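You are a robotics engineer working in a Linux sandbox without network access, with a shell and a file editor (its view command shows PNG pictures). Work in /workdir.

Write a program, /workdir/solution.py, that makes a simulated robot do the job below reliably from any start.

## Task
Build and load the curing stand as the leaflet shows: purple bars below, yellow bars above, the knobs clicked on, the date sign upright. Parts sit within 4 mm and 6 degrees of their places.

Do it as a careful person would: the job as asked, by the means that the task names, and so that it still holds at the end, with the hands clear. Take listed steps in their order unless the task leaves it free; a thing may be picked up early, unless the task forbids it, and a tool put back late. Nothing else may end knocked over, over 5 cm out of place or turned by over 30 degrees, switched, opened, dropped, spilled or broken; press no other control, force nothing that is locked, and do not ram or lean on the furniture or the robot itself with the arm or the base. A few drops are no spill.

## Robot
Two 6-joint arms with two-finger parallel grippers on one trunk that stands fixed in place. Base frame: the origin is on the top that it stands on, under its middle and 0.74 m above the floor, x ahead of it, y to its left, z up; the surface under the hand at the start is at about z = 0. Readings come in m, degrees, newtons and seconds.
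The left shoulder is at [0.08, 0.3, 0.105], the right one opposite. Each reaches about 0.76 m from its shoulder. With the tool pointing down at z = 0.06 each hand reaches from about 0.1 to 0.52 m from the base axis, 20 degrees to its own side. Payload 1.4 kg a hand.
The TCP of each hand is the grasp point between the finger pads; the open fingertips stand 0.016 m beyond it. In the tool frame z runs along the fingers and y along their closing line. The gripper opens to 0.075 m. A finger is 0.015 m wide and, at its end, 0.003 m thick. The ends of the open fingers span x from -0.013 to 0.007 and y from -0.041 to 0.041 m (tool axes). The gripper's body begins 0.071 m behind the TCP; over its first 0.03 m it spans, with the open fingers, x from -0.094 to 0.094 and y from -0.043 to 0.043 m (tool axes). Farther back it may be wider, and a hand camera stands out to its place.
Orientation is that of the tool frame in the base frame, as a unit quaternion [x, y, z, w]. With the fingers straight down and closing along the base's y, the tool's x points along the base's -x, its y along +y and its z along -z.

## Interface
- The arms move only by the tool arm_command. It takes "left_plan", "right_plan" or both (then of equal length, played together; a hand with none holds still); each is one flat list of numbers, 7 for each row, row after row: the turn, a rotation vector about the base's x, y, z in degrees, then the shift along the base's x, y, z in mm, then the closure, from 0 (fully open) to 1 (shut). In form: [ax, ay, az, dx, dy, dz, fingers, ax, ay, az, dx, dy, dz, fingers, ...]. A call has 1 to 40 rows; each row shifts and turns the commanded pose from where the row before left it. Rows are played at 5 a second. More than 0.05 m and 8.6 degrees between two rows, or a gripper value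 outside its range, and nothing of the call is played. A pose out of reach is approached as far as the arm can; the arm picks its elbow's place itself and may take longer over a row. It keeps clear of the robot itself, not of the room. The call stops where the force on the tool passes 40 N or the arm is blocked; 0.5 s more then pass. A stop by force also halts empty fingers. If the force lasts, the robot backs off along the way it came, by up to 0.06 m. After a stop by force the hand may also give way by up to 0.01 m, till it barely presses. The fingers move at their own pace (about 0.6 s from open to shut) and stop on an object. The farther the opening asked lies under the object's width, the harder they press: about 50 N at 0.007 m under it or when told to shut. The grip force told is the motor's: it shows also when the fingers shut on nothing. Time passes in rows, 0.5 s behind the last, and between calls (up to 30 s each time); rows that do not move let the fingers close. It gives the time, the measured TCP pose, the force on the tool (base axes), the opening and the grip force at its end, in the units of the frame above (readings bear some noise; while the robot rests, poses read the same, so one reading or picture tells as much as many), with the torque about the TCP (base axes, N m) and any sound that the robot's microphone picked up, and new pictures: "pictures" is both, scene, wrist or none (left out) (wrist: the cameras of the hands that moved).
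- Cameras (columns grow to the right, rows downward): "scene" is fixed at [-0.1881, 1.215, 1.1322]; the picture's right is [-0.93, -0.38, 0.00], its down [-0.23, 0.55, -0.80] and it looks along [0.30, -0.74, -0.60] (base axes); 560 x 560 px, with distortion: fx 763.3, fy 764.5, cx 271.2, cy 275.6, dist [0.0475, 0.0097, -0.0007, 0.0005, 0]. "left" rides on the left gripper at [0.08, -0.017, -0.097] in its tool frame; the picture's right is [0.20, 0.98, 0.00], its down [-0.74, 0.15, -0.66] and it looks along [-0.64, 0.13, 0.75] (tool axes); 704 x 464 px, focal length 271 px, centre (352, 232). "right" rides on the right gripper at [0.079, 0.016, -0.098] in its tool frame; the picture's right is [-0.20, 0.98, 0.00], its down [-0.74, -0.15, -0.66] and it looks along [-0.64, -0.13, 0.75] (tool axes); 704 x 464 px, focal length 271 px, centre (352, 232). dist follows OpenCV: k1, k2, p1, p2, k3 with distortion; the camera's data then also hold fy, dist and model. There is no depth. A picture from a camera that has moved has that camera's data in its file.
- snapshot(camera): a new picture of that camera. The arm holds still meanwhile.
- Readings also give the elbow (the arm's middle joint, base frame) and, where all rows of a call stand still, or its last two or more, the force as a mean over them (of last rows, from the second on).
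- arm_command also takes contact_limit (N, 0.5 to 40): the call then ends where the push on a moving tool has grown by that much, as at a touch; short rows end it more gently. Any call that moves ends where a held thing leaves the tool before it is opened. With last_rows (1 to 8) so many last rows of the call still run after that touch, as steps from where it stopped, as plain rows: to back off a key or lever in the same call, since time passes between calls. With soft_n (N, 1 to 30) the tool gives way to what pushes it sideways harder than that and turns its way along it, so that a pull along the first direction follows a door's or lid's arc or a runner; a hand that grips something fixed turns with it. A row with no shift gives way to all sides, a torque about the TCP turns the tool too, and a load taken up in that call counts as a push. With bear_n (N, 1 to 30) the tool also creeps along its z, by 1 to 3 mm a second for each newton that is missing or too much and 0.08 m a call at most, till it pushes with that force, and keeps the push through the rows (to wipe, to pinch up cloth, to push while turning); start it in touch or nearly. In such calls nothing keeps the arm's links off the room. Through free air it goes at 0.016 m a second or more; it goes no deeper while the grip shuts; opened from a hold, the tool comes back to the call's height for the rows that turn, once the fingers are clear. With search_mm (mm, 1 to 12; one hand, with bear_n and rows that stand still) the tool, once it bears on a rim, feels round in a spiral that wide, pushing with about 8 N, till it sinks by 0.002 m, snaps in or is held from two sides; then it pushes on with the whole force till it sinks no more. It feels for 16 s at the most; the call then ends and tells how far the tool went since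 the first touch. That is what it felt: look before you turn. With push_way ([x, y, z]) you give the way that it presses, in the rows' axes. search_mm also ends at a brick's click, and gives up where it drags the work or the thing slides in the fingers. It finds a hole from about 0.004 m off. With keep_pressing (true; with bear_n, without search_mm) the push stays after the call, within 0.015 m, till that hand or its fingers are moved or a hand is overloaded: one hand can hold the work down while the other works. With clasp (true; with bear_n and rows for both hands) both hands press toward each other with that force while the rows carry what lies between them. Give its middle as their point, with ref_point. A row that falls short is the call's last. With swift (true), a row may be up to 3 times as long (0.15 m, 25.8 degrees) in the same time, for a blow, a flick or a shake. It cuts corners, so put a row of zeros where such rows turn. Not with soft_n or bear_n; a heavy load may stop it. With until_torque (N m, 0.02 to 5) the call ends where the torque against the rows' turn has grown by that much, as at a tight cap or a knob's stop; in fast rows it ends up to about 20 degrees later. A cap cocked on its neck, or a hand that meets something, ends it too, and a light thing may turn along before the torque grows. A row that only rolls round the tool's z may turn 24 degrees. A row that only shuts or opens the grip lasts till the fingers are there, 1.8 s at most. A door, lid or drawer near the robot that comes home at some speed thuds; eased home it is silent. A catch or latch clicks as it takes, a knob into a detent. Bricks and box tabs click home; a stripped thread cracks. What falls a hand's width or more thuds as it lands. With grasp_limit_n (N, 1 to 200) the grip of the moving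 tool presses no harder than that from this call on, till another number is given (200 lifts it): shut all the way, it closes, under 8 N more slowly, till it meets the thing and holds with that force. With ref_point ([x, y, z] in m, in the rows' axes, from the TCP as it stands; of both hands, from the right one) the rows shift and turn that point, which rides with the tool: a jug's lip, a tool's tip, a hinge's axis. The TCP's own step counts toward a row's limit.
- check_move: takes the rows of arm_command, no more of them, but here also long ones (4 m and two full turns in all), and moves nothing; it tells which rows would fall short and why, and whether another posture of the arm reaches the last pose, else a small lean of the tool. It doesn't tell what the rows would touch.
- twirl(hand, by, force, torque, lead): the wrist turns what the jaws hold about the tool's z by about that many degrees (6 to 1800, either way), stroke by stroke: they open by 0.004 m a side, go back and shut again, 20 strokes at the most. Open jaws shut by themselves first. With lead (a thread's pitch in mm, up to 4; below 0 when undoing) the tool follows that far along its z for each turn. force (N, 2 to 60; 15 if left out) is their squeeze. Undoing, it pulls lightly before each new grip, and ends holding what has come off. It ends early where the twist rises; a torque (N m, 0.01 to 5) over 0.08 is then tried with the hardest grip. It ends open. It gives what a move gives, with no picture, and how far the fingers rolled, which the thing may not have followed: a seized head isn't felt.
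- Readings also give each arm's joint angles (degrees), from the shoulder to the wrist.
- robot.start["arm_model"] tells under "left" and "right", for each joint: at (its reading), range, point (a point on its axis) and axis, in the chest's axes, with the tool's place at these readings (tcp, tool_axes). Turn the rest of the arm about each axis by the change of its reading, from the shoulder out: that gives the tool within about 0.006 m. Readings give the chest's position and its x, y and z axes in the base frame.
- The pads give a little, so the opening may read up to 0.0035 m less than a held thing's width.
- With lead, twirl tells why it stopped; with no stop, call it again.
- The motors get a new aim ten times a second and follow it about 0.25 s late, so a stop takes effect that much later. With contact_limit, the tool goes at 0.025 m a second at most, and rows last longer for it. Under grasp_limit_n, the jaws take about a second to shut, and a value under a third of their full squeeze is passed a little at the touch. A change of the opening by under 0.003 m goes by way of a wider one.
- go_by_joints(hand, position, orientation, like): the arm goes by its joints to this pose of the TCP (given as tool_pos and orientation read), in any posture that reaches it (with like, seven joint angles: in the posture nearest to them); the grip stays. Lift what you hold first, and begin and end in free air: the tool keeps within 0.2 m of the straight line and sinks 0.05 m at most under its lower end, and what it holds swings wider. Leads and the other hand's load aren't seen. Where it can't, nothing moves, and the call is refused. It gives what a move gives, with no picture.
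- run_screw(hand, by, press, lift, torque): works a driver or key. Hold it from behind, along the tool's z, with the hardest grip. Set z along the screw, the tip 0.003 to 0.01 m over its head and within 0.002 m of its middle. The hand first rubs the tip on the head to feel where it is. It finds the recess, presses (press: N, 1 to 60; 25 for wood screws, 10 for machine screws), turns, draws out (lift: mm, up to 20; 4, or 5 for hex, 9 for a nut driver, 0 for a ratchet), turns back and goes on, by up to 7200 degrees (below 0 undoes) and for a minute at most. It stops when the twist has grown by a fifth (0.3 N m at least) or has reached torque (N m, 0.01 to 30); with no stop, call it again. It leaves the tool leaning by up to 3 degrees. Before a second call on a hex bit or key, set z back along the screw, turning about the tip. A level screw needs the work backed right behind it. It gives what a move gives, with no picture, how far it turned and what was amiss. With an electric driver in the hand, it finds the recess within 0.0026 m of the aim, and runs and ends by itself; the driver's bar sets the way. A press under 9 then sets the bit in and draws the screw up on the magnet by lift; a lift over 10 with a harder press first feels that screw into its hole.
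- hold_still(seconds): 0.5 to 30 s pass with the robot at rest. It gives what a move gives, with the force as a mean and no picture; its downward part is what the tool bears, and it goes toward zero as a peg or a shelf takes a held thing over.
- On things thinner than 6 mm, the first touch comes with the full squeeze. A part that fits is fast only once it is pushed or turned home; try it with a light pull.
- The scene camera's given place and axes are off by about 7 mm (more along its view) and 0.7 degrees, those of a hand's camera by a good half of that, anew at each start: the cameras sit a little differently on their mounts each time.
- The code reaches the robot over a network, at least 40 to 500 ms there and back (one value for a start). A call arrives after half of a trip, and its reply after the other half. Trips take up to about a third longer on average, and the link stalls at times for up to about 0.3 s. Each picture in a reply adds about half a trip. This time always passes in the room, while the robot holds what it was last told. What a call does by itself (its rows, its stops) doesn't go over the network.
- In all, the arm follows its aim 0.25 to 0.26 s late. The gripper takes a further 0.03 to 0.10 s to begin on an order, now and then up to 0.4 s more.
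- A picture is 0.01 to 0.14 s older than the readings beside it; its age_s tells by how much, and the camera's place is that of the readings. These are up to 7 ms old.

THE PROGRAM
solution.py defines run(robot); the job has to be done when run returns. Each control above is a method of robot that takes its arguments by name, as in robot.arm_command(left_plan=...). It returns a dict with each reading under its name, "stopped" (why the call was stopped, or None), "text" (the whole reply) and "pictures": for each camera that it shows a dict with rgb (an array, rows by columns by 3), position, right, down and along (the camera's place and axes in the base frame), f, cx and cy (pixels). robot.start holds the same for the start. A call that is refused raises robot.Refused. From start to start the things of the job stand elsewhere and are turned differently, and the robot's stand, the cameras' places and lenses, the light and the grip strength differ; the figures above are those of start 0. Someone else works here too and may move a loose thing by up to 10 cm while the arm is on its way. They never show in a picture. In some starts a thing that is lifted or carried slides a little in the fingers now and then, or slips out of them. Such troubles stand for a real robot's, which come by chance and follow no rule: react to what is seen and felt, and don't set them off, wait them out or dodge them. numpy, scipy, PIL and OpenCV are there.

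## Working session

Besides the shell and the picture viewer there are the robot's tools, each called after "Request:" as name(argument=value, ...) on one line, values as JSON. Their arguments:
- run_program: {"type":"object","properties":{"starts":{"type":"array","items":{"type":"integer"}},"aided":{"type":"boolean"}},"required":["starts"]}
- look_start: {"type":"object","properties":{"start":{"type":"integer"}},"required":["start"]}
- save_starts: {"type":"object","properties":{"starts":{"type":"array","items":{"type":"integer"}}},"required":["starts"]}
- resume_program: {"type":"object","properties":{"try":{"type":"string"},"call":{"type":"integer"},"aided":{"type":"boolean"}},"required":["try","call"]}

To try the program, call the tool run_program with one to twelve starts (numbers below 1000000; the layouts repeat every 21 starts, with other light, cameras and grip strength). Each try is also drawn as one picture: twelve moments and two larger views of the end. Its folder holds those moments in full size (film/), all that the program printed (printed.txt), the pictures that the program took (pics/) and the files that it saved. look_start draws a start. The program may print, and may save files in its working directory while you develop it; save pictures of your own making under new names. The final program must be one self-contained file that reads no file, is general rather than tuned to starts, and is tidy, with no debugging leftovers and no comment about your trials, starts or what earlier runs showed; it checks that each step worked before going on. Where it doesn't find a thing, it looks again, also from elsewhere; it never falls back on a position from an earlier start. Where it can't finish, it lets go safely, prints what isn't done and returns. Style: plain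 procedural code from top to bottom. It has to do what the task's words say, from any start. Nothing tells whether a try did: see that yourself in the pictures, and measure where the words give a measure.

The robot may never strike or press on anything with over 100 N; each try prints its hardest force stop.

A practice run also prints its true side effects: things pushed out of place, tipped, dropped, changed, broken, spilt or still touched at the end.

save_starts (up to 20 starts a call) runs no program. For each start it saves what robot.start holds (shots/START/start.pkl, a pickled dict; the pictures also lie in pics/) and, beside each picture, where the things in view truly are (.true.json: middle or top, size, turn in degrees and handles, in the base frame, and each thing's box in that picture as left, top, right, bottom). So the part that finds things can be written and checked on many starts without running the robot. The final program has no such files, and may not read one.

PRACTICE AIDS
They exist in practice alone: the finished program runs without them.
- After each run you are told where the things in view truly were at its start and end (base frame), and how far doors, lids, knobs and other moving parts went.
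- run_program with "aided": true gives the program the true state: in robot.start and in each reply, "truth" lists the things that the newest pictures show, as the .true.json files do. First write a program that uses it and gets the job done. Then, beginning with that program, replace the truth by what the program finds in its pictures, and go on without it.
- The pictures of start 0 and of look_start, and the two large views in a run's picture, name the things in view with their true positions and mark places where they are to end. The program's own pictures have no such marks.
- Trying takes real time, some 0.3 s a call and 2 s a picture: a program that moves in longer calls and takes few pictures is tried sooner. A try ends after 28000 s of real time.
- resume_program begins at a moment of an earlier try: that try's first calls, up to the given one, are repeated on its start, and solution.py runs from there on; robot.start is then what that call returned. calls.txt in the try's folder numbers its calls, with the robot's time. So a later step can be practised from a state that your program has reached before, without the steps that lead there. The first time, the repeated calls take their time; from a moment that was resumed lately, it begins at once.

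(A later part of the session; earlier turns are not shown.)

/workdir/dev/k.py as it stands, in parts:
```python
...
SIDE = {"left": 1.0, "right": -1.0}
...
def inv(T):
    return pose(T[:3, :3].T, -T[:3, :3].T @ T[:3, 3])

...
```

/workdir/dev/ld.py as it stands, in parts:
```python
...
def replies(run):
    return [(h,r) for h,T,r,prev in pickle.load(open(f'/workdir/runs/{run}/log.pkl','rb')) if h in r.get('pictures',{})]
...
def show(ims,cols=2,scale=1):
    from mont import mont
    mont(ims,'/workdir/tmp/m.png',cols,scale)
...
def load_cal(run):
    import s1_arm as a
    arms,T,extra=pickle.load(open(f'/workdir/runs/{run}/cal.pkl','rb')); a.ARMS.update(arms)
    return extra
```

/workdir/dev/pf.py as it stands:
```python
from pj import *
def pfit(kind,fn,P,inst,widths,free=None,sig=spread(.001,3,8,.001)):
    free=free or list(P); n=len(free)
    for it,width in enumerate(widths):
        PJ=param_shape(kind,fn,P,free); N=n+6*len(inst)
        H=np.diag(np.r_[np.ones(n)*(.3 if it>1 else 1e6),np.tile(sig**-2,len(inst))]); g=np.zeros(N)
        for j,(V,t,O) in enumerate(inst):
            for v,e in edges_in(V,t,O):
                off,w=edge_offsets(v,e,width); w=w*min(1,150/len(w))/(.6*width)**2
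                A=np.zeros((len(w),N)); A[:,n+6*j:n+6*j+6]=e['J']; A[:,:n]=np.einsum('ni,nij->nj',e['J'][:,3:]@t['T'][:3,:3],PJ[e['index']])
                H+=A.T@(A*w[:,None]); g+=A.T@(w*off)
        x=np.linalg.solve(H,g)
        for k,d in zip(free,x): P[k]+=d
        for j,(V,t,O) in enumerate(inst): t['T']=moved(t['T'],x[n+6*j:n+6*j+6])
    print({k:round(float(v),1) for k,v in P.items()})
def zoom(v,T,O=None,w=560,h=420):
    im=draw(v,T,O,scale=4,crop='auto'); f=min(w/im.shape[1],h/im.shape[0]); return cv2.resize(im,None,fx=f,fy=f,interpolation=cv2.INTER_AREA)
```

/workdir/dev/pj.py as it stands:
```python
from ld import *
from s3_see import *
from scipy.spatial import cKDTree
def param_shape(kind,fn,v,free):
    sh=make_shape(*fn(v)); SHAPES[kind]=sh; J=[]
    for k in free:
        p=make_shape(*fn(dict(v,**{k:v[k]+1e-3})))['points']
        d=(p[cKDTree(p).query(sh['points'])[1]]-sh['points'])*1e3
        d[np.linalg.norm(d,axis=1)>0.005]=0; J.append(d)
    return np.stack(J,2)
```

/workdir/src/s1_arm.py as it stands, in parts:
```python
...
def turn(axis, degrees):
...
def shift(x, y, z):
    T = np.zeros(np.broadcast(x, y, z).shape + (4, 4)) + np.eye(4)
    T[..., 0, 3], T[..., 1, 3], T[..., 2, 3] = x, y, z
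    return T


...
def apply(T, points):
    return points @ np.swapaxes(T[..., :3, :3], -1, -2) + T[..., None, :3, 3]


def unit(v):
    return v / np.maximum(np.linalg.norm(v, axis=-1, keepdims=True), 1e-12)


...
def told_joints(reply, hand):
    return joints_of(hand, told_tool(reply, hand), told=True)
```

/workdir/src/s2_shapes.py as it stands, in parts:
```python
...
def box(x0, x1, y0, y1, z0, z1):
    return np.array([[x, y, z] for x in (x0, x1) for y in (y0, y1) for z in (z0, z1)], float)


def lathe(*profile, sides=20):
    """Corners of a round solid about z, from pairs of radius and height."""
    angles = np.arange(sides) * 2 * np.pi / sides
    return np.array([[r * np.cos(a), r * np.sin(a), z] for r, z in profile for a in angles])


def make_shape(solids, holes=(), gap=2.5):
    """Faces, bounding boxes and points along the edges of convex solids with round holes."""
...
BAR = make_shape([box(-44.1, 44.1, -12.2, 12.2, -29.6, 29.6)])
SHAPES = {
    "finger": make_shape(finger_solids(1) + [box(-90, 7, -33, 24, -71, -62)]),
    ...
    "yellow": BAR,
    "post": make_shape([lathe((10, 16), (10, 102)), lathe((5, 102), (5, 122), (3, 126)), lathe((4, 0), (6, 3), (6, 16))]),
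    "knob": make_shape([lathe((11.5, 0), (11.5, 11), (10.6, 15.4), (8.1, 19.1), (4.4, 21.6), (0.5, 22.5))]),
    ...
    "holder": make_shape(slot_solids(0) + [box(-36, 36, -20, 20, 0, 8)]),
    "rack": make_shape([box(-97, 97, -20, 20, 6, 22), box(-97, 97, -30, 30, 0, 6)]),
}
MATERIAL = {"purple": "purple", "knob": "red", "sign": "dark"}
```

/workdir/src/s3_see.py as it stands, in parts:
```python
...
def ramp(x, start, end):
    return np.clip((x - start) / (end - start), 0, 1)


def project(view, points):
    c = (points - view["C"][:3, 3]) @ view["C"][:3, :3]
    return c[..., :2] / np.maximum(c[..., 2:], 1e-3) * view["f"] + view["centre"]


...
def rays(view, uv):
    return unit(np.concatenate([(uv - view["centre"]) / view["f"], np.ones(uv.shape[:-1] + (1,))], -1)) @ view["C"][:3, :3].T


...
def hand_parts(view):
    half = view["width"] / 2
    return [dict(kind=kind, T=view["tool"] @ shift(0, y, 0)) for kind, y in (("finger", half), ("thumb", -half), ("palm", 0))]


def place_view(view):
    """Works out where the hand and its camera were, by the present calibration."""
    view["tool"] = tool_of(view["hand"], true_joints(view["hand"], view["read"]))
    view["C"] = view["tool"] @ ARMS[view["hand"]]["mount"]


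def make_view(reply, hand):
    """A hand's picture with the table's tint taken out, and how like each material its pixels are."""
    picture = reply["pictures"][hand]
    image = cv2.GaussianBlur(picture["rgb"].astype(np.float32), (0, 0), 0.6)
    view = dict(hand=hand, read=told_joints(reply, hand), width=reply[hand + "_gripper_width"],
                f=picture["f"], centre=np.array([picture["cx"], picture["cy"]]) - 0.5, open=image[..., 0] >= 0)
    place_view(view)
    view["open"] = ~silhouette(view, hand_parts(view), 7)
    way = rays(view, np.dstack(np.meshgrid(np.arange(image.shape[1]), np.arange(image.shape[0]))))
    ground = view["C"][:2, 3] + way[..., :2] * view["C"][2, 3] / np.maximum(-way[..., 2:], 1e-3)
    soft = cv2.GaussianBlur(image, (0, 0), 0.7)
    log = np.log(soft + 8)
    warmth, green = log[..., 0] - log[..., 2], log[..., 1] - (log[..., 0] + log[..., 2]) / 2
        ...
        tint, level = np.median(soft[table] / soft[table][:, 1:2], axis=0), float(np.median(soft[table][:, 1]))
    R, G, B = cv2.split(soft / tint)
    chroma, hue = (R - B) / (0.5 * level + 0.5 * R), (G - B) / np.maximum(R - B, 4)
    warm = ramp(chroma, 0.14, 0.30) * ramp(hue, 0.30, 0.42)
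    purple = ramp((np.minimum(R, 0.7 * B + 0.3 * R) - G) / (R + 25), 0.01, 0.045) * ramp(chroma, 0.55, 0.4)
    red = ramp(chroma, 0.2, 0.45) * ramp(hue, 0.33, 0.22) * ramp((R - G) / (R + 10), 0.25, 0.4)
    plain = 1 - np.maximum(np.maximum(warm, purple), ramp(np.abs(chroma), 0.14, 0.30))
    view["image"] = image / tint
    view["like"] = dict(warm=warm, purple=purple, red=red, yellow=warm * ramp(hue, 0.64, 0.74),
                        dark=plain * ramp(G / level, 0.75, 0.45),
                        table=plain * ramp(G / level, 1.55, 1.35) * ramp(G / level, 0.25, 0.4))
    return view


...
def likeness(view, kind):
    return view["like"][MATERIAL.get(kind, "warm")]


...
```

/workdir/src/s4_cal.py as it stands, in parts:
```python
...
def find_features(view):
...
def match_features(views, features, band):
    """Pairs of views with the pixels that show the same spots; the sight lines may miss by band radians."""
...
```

View /workdir/tmp/m.png

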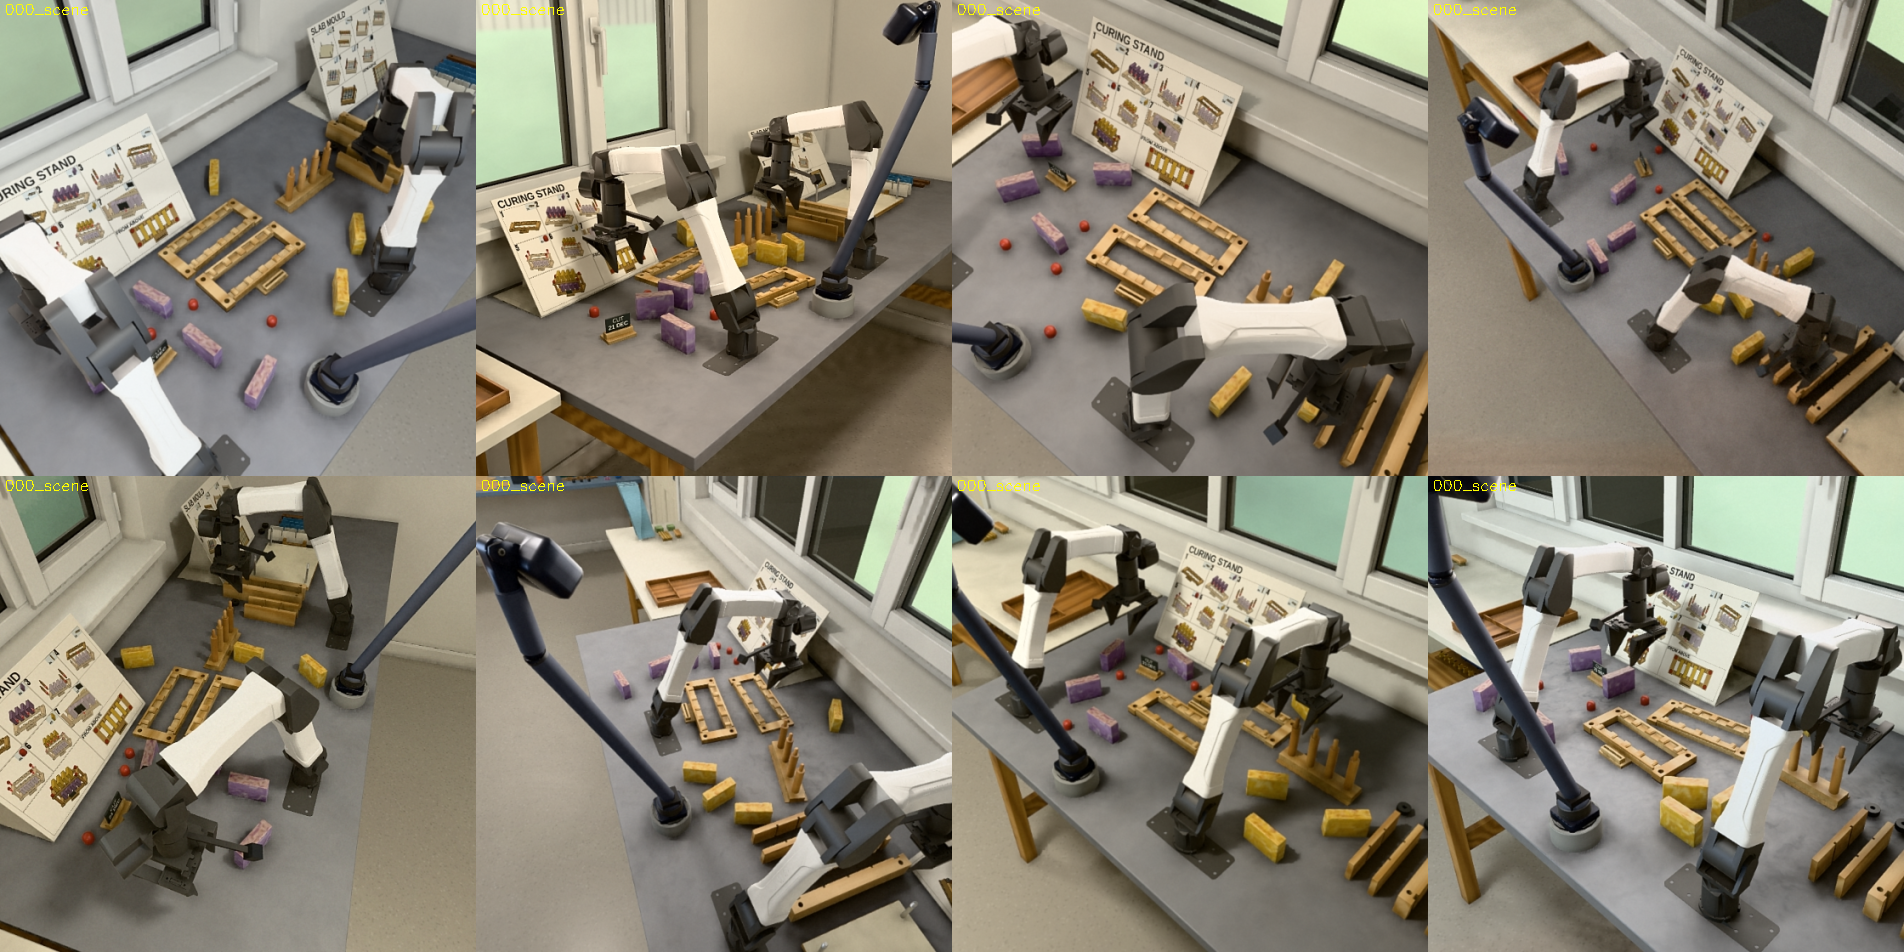

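```bash
cd /workdir/dev; cat > t_c.py <<'E'
from pf import *
from s4_cal import *
rng=np.random.default_rng(0); ims=[]; OUT={}
for n,run in enumerate(SURV):
    R=replies(run)[:16]; AL=load_cal(run); V=[make_view(r,h) for h,r in R]
    pairs=match_features(V,[find_features(v) for v in V],0.01); P=[]
    for a,b,ua,ub in pairs:
        ra,rb,l=rays(a,ua),rays(b,ub),b['C'][:3,3]-a['C'][:3,3]; nn=np.cross(ra,rb); t=(np.cross(l,rb)*nn).sum(1)/(nn**2).sum(1)
        P.append((a['C'][:3,3]+ra*t[:,None])[np.linalg.norm(nn,axis=1)>.15])
    P=np.vstack(P); P=P[(abs(P[:,0]-.6)<.25)&(abs(P[:,1])<1.1)&(P[:,2]>.02)&(P[:,2]<.4)]
    for rep in range(2):
        best=None
        for k in range(2000):
            a,b,c=P[rng.choice(len(P),3,False)]; nn=unit(np.cross(b-a,c-a)); nn*=np.sign(nn[2]); i=abs((P-a)@nn)<.003
            if .2<nn[2]<.8 and nn[0]<-.3 and (best is None or i.sum()>best.sum()): best=i
        if best is None: continue
        Q=P[best]; P=P[~best]; nn=np.linalg.svd(Q-Q.mean(0))[2][2]; nn*=np.sign(nn[2]); yaw=np.degrees(np.arctan2(-nn[1],-nn[0]))
        T=shift(*Q.mean(0))@turn(Z,yaw)@turn(Y,np.degrees(np.arcsin(nn[2]))); T=T@shift(0,0,-T[2,3]/T[2,2]); L=apply(inv(T),Q)
        print(run,len(Q),'lean %.1f yaw %.1f'%(np.degrees(np.arcsin(nn[2])),yaw),T[:2,3],L.min(0),L.max(0))
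        if rep==0 and n in(1,3,4,6):
            g=np.dstack(np.meshgrid(np.arange(.3,-.3,-.001),np.arange(.36,-.04,-.001))); pts=apply(T,np.c_[0*g[...,0].ravel(),g.reshape(-1,2)])
            for v in (V[6],V[14]):
                im=cv2.remap(v['image'],project(v,pts).reshape(g.shape).astype(np.float32),None,1).clip(0,255).astype(np.uint8)[:,:,::-1].copy()
                im[::50,::3]=im[::3,::50]=(255,0,0); ims.append(im[::-1,::-1])
show(ims,4,.8)
E
python t_c.py 2>&1 | tail -20
```

```text
006_start2 299 lean 30.0 yaw -0.3 [0.53 0.32] [-0.   -0.92  0.02] [0.   0.26 0.23]
006_start2 93 lean 52.8 yaw -1.9 [ 0.43 -0.02] [-0.   -0.57  0.05] [0.   0.61 0.23]
007_start21 550 lean 30.2 yaw 0.4 [0.54 0.16] [-0.   -0.23  0.02] [0.   0.46 0.27]
007_start21 115 lean 30.7 yaw 0.8 [0.54 0.11] [-0.   -0.14  0.03] [0.   0.23 0.25]
007_start22 503 lean 29.6 yaw -0.4 [0.52 0.08] [-0.   -0.3   0.02] [0.   0.21 0.23]
007_start22 78 lean 37.6 yaw -2.6 [ 0.34 -0.03] [-0.   -0.68  0.02] [0.   0.62 0.08]
007_start24 545 lean 30.3 yaw 0.7 [0.52 0.23] [-0.   -0.95  0.02] [0.   0.24 0.29]
007_start24 72 lean 30.5 yaw 0.5 [0.52 0.1 ] [-0.   -0.84  0.02] [0.   0.33 0.2 ]
007_start25 413 lean 29.8 yaw -0.2 [0.52 0.2 ] [-0.   -1.07  0.02] [0.   0.4  0.27]
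007_start25 83 lean 42.6 yaw 2.2 [0.34 0.15] [-0.   -0.45  0.03] [0.   0.29 0.25]
007_start26 647 lean 29.8 yaw 0.0 [0.51 0.1 ] [-0.   -0.2   0.02] [0.   0.2  0.21]
007_start26 78 lean 30.7 yaw 0.4 [0.52 0.1 ] [-0.   -0.19  0.02] [0.   0.2  0.19]
007_start29 272 lean 30.9 yaw -0.3 [0.52 0.21] [-0.   -1.    0.02] [0.   0.34 0.27]
007_start29 77 lean 12.8 yaw -1.2 [0.35 0.1 ] [-0.   -0.5   0.02] [0.   0.18 0.14]
007_start32 72 lean 29.0 yaw -0.7 [ 0.48 -0.  ] [-0.   -0.71  0.03] [0.   1.02 0.27]
007_start32 41 lean 34.4 yaw -20.8 [ 0.47 -0.04] [-0.   -0.25  0.03] [0.   0.24 0.08]
```

View /workdir/tmp/m.png

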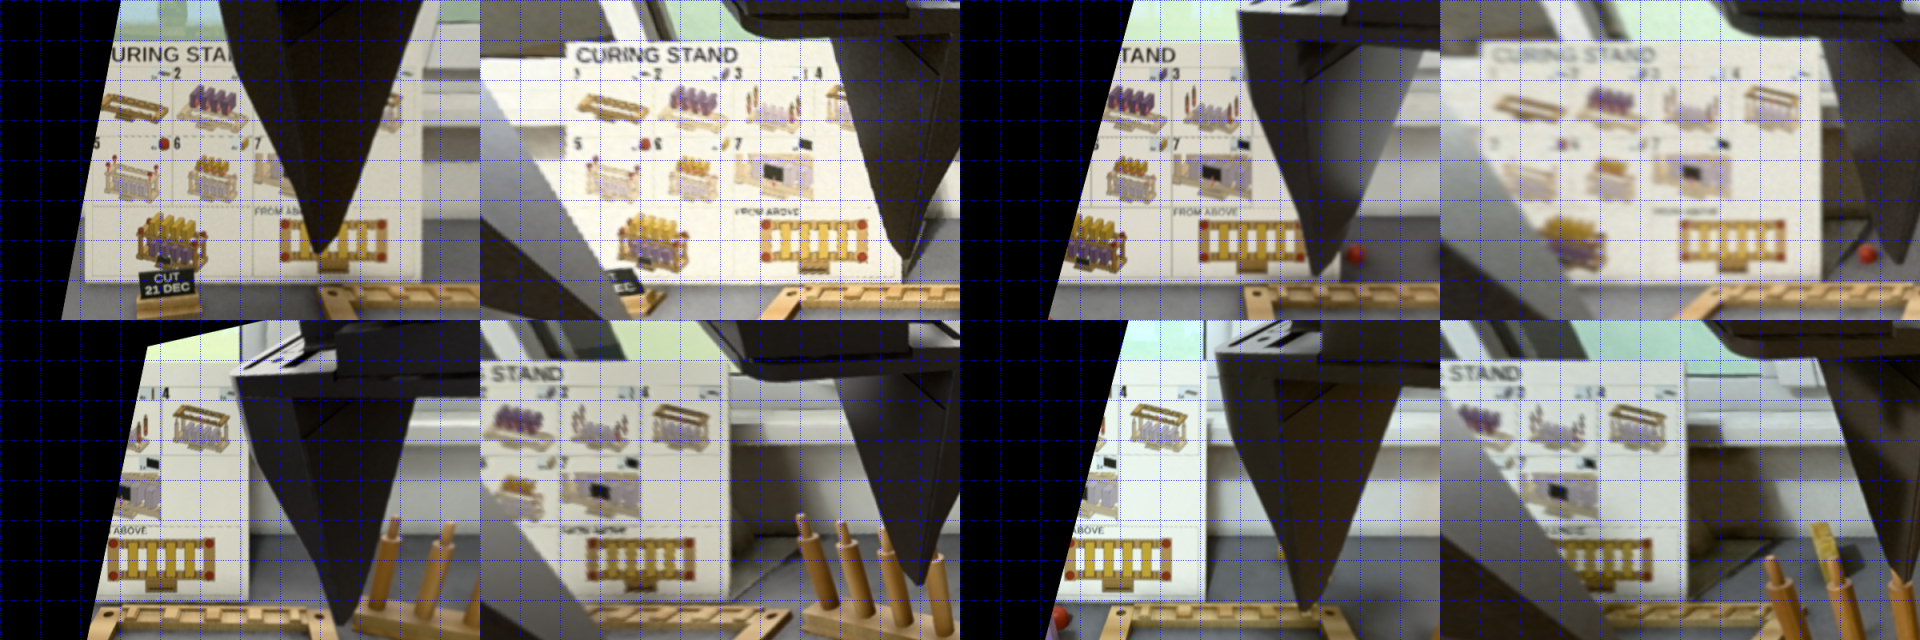

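```bash
cd /workdir/dev; cat > t_d.py <<'E'
from pf import *
run='006_start2'; R=replies(run); AL=load_cal(run); ims=[]
def hand_solids(side):
    return [box(-90,7,-24,24,-71,-62),box(-94,7,-43,43,-101,-70),lathe((29,-166),(29,-101))+[-44,0,0],lathe((32,-270),(32,-166))+[-44,0,0],
      box(7,85,side*-17-6,side*-17+6,-118,-104), apply(turn(Y,-40),box(-15,15,-15,15,-26,2))+[82,side*-17,-98]]
for k in range(33,len(R)):
    h,r=R[k]; v=make_view(r,h); o='left' if h=='right' else 'right'
    w=dict(hand=o,read=told_joints(r,o),width=r[o+'_gripper_width']); place_view(w)
    SHAPES['h']=make_shape(hand_solids(SIDE[o])); T=[dict(kind='h',T=w['tool'])]+hand_parts(w)[:2]
    ims.append(zoom(v,T,w=620,h=520))
show(ims,3)
E
python t_d.py
```

```text
(no output)
```

View /workdir/tmp/m.png

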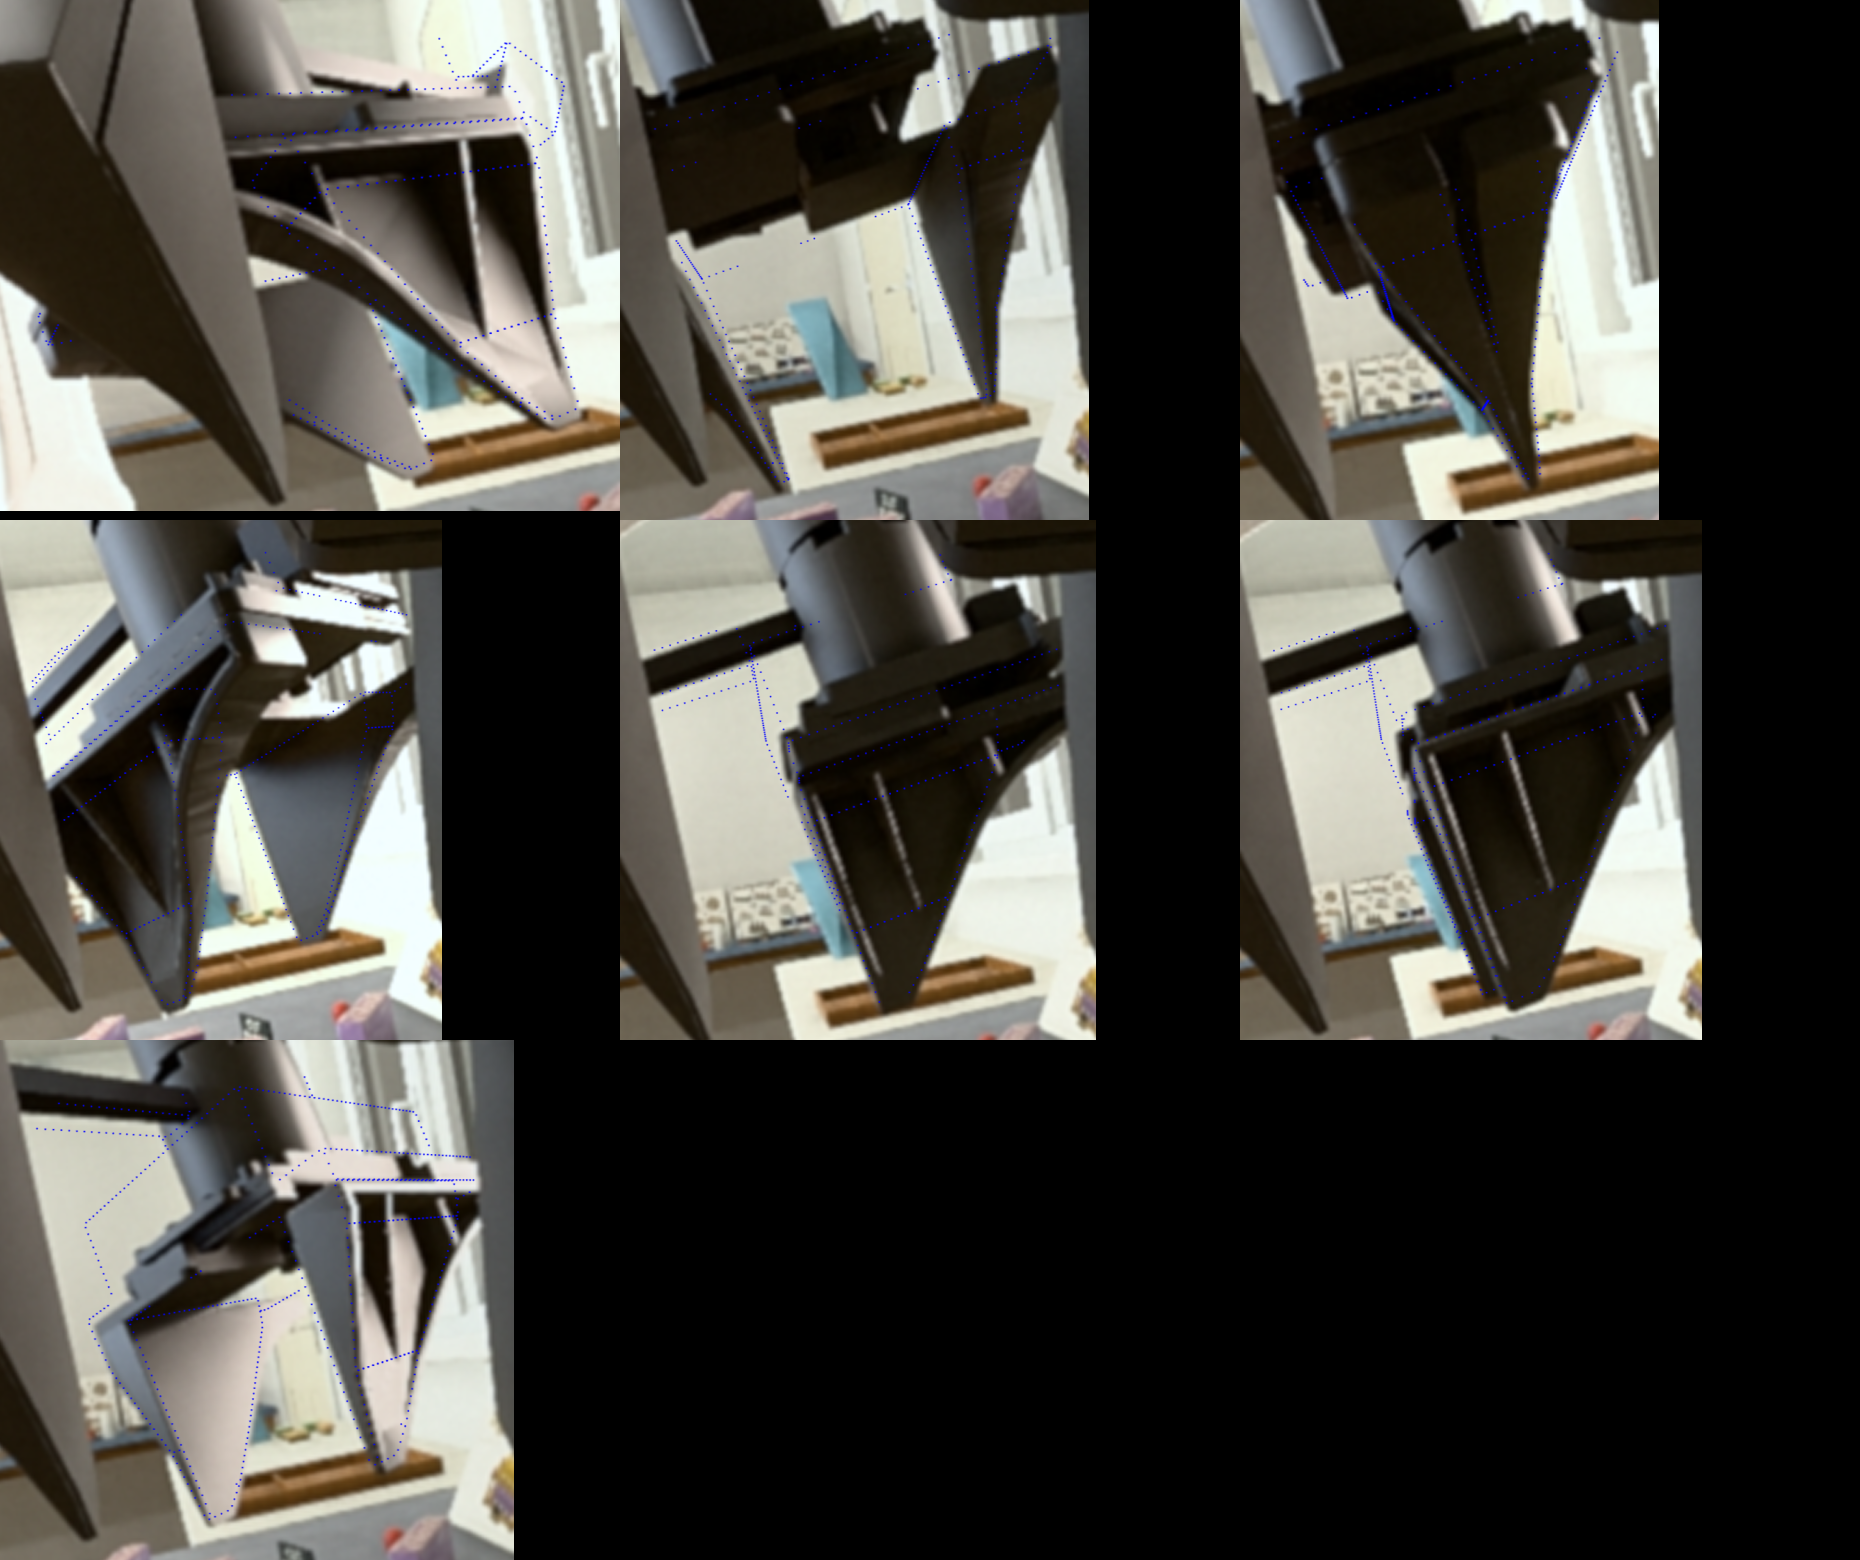

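```bash
cd /workdir/src; python - <<'E'
import re
s=open('s2_shapes.py').read()
s=s.replace('''    "rack": make_shape([box(-97, 97, -20, 20, 6, 22), box(-97, 97, -30, 30, 0, 6)]),
}
MATERIAL = {"purple": "purple", "knob": "red", "sign": "dark"}''','''    "rack": make_shape(RACK),
    "full rack": make_shape(RACK + [solid + [x, 0, 6] for x in RACK_HOLES for solid in POST[:2]]),
    "leaflet": make_shape([box(0, 3, -210, 210, 0, 300)]),
    "trunk": make_shape([lathe((47, 0), (47, 42)), lathe((33, 42), (33, 100))]),
    "pedestal": make_shape([lathe((45, 0), (45, 140)), box(-36, 36, -100, 100, 0, 3)]),
}
MATERIAL = {"purple": "purple", "yellow": "yellow", "knob": "red", "sign": "dark", "leaflet": "paper"}


def gaps(points, thing):
    """How far the points are from the boxes round the thing's solids; below 0 inside."""
    shape = SHAPES[thing["kind"]]
    out = np.abs(apply(inv(thing["T"]), points)[..., None, :] - shape["middles"]) - shape["halves"]
    return (np.linalg.norm(np.maximum(out, 0), axis=-1) + np.minimum(out.max(-1), 0)).min(-1)''')
s=s.replace('''    "post": make_shape([lathe((10, 16), (10, 102)), lathe((5, 102), (5, 122), (3, 126)), lathe((4, 0), (6, 3), (6, 16))]),''','''    "post": make_shape(POST),''')
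s=s.replace('''SHAPES = {''','''POST = [lathe((10, 16), (10, 102)), lathe((5, 102), (5, 122), (3, 126)), lathe((4, 0), (6, 3), (6, 16))]
RACK = [box(-97, 97, -20, 20, 6, 22), box(-97, 97, -30, 30, 0, 6)]
RACK_HOLES = (-75, -25, 25, 75)
SHAPES = {''')
open('s2_shapes.py','w').write(s)
s=open('s3_see.py').read()
s=s.replace('''    view["like"] = dict(warm=warm, purple=purple, red=red, yellow=warm * ramp(hue, 0.64, 0.74),
                        dark=plain * ramp(G / level, 0.75, 0.45),
                        table=plain * ramp(G / level, 1.55, 1.35) * ramp(G / level, 0.25, 0.4))
''','''    like = dict(warm=warm, purple=purple, red=red, yellow=warm * (0.5 + 0.5 * ramp(hue, 0.64, 0.74)),
                dark=plain * ramp(G / level, 0.75, 0.45), paper=ramp(G / level, 1.25, 1.5) * ramp(chroma, 0.35, 0.25),
                table=plain * ramp(G / level, 1.55, 1.35) * ramp(G / level, 0.25, 0.4))
    view["like"] = {material: (255 * values).astype(np.uint8) for material, values in like.items()}
''')
s=s.replace('''    return view["like"][MATERIAL.get(kind, "warm")]''','''    return view["like"][MATERIAL.get(kind, "warm")] / np.float32(255)''')
open('s3_see.py','w').write(s)
E
cd ../dev; cat > t_e.py <<'E'
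from pf import *
ims=[]
for run,ks in (('007_start24',(5,14)),('007_start22',(6,13)),('007_start29',(0,12)),('007_start32',(7,14))):
    R=replies(run); load_cal(run)
    for k in ks:
        v=make_view(R[k][1],R[k][0]); L={k:a[...,None]/255. for k,a in v['like'].items()}
        c=L['table']*[60,60,60]+L['paper']*[255,255,255]+L['purple']*[255,0,160]+L['red']*[0,0,255]+L['warm']*[0,90,160]+np.clip(2*L['yellow']-L['warm'],0,1)*[0,165,95]+L['dark']*[120,60,0]
        ims+=[v['image'].clip(0,255).astype(np.uint8)[:,:,::-1],(c*(.4+.6*v['open'][...,None])).clip(0,255).astype(np.uint8)]
show(ims,4,.66)
E
python t_e.py
```

```text
(no output)
```

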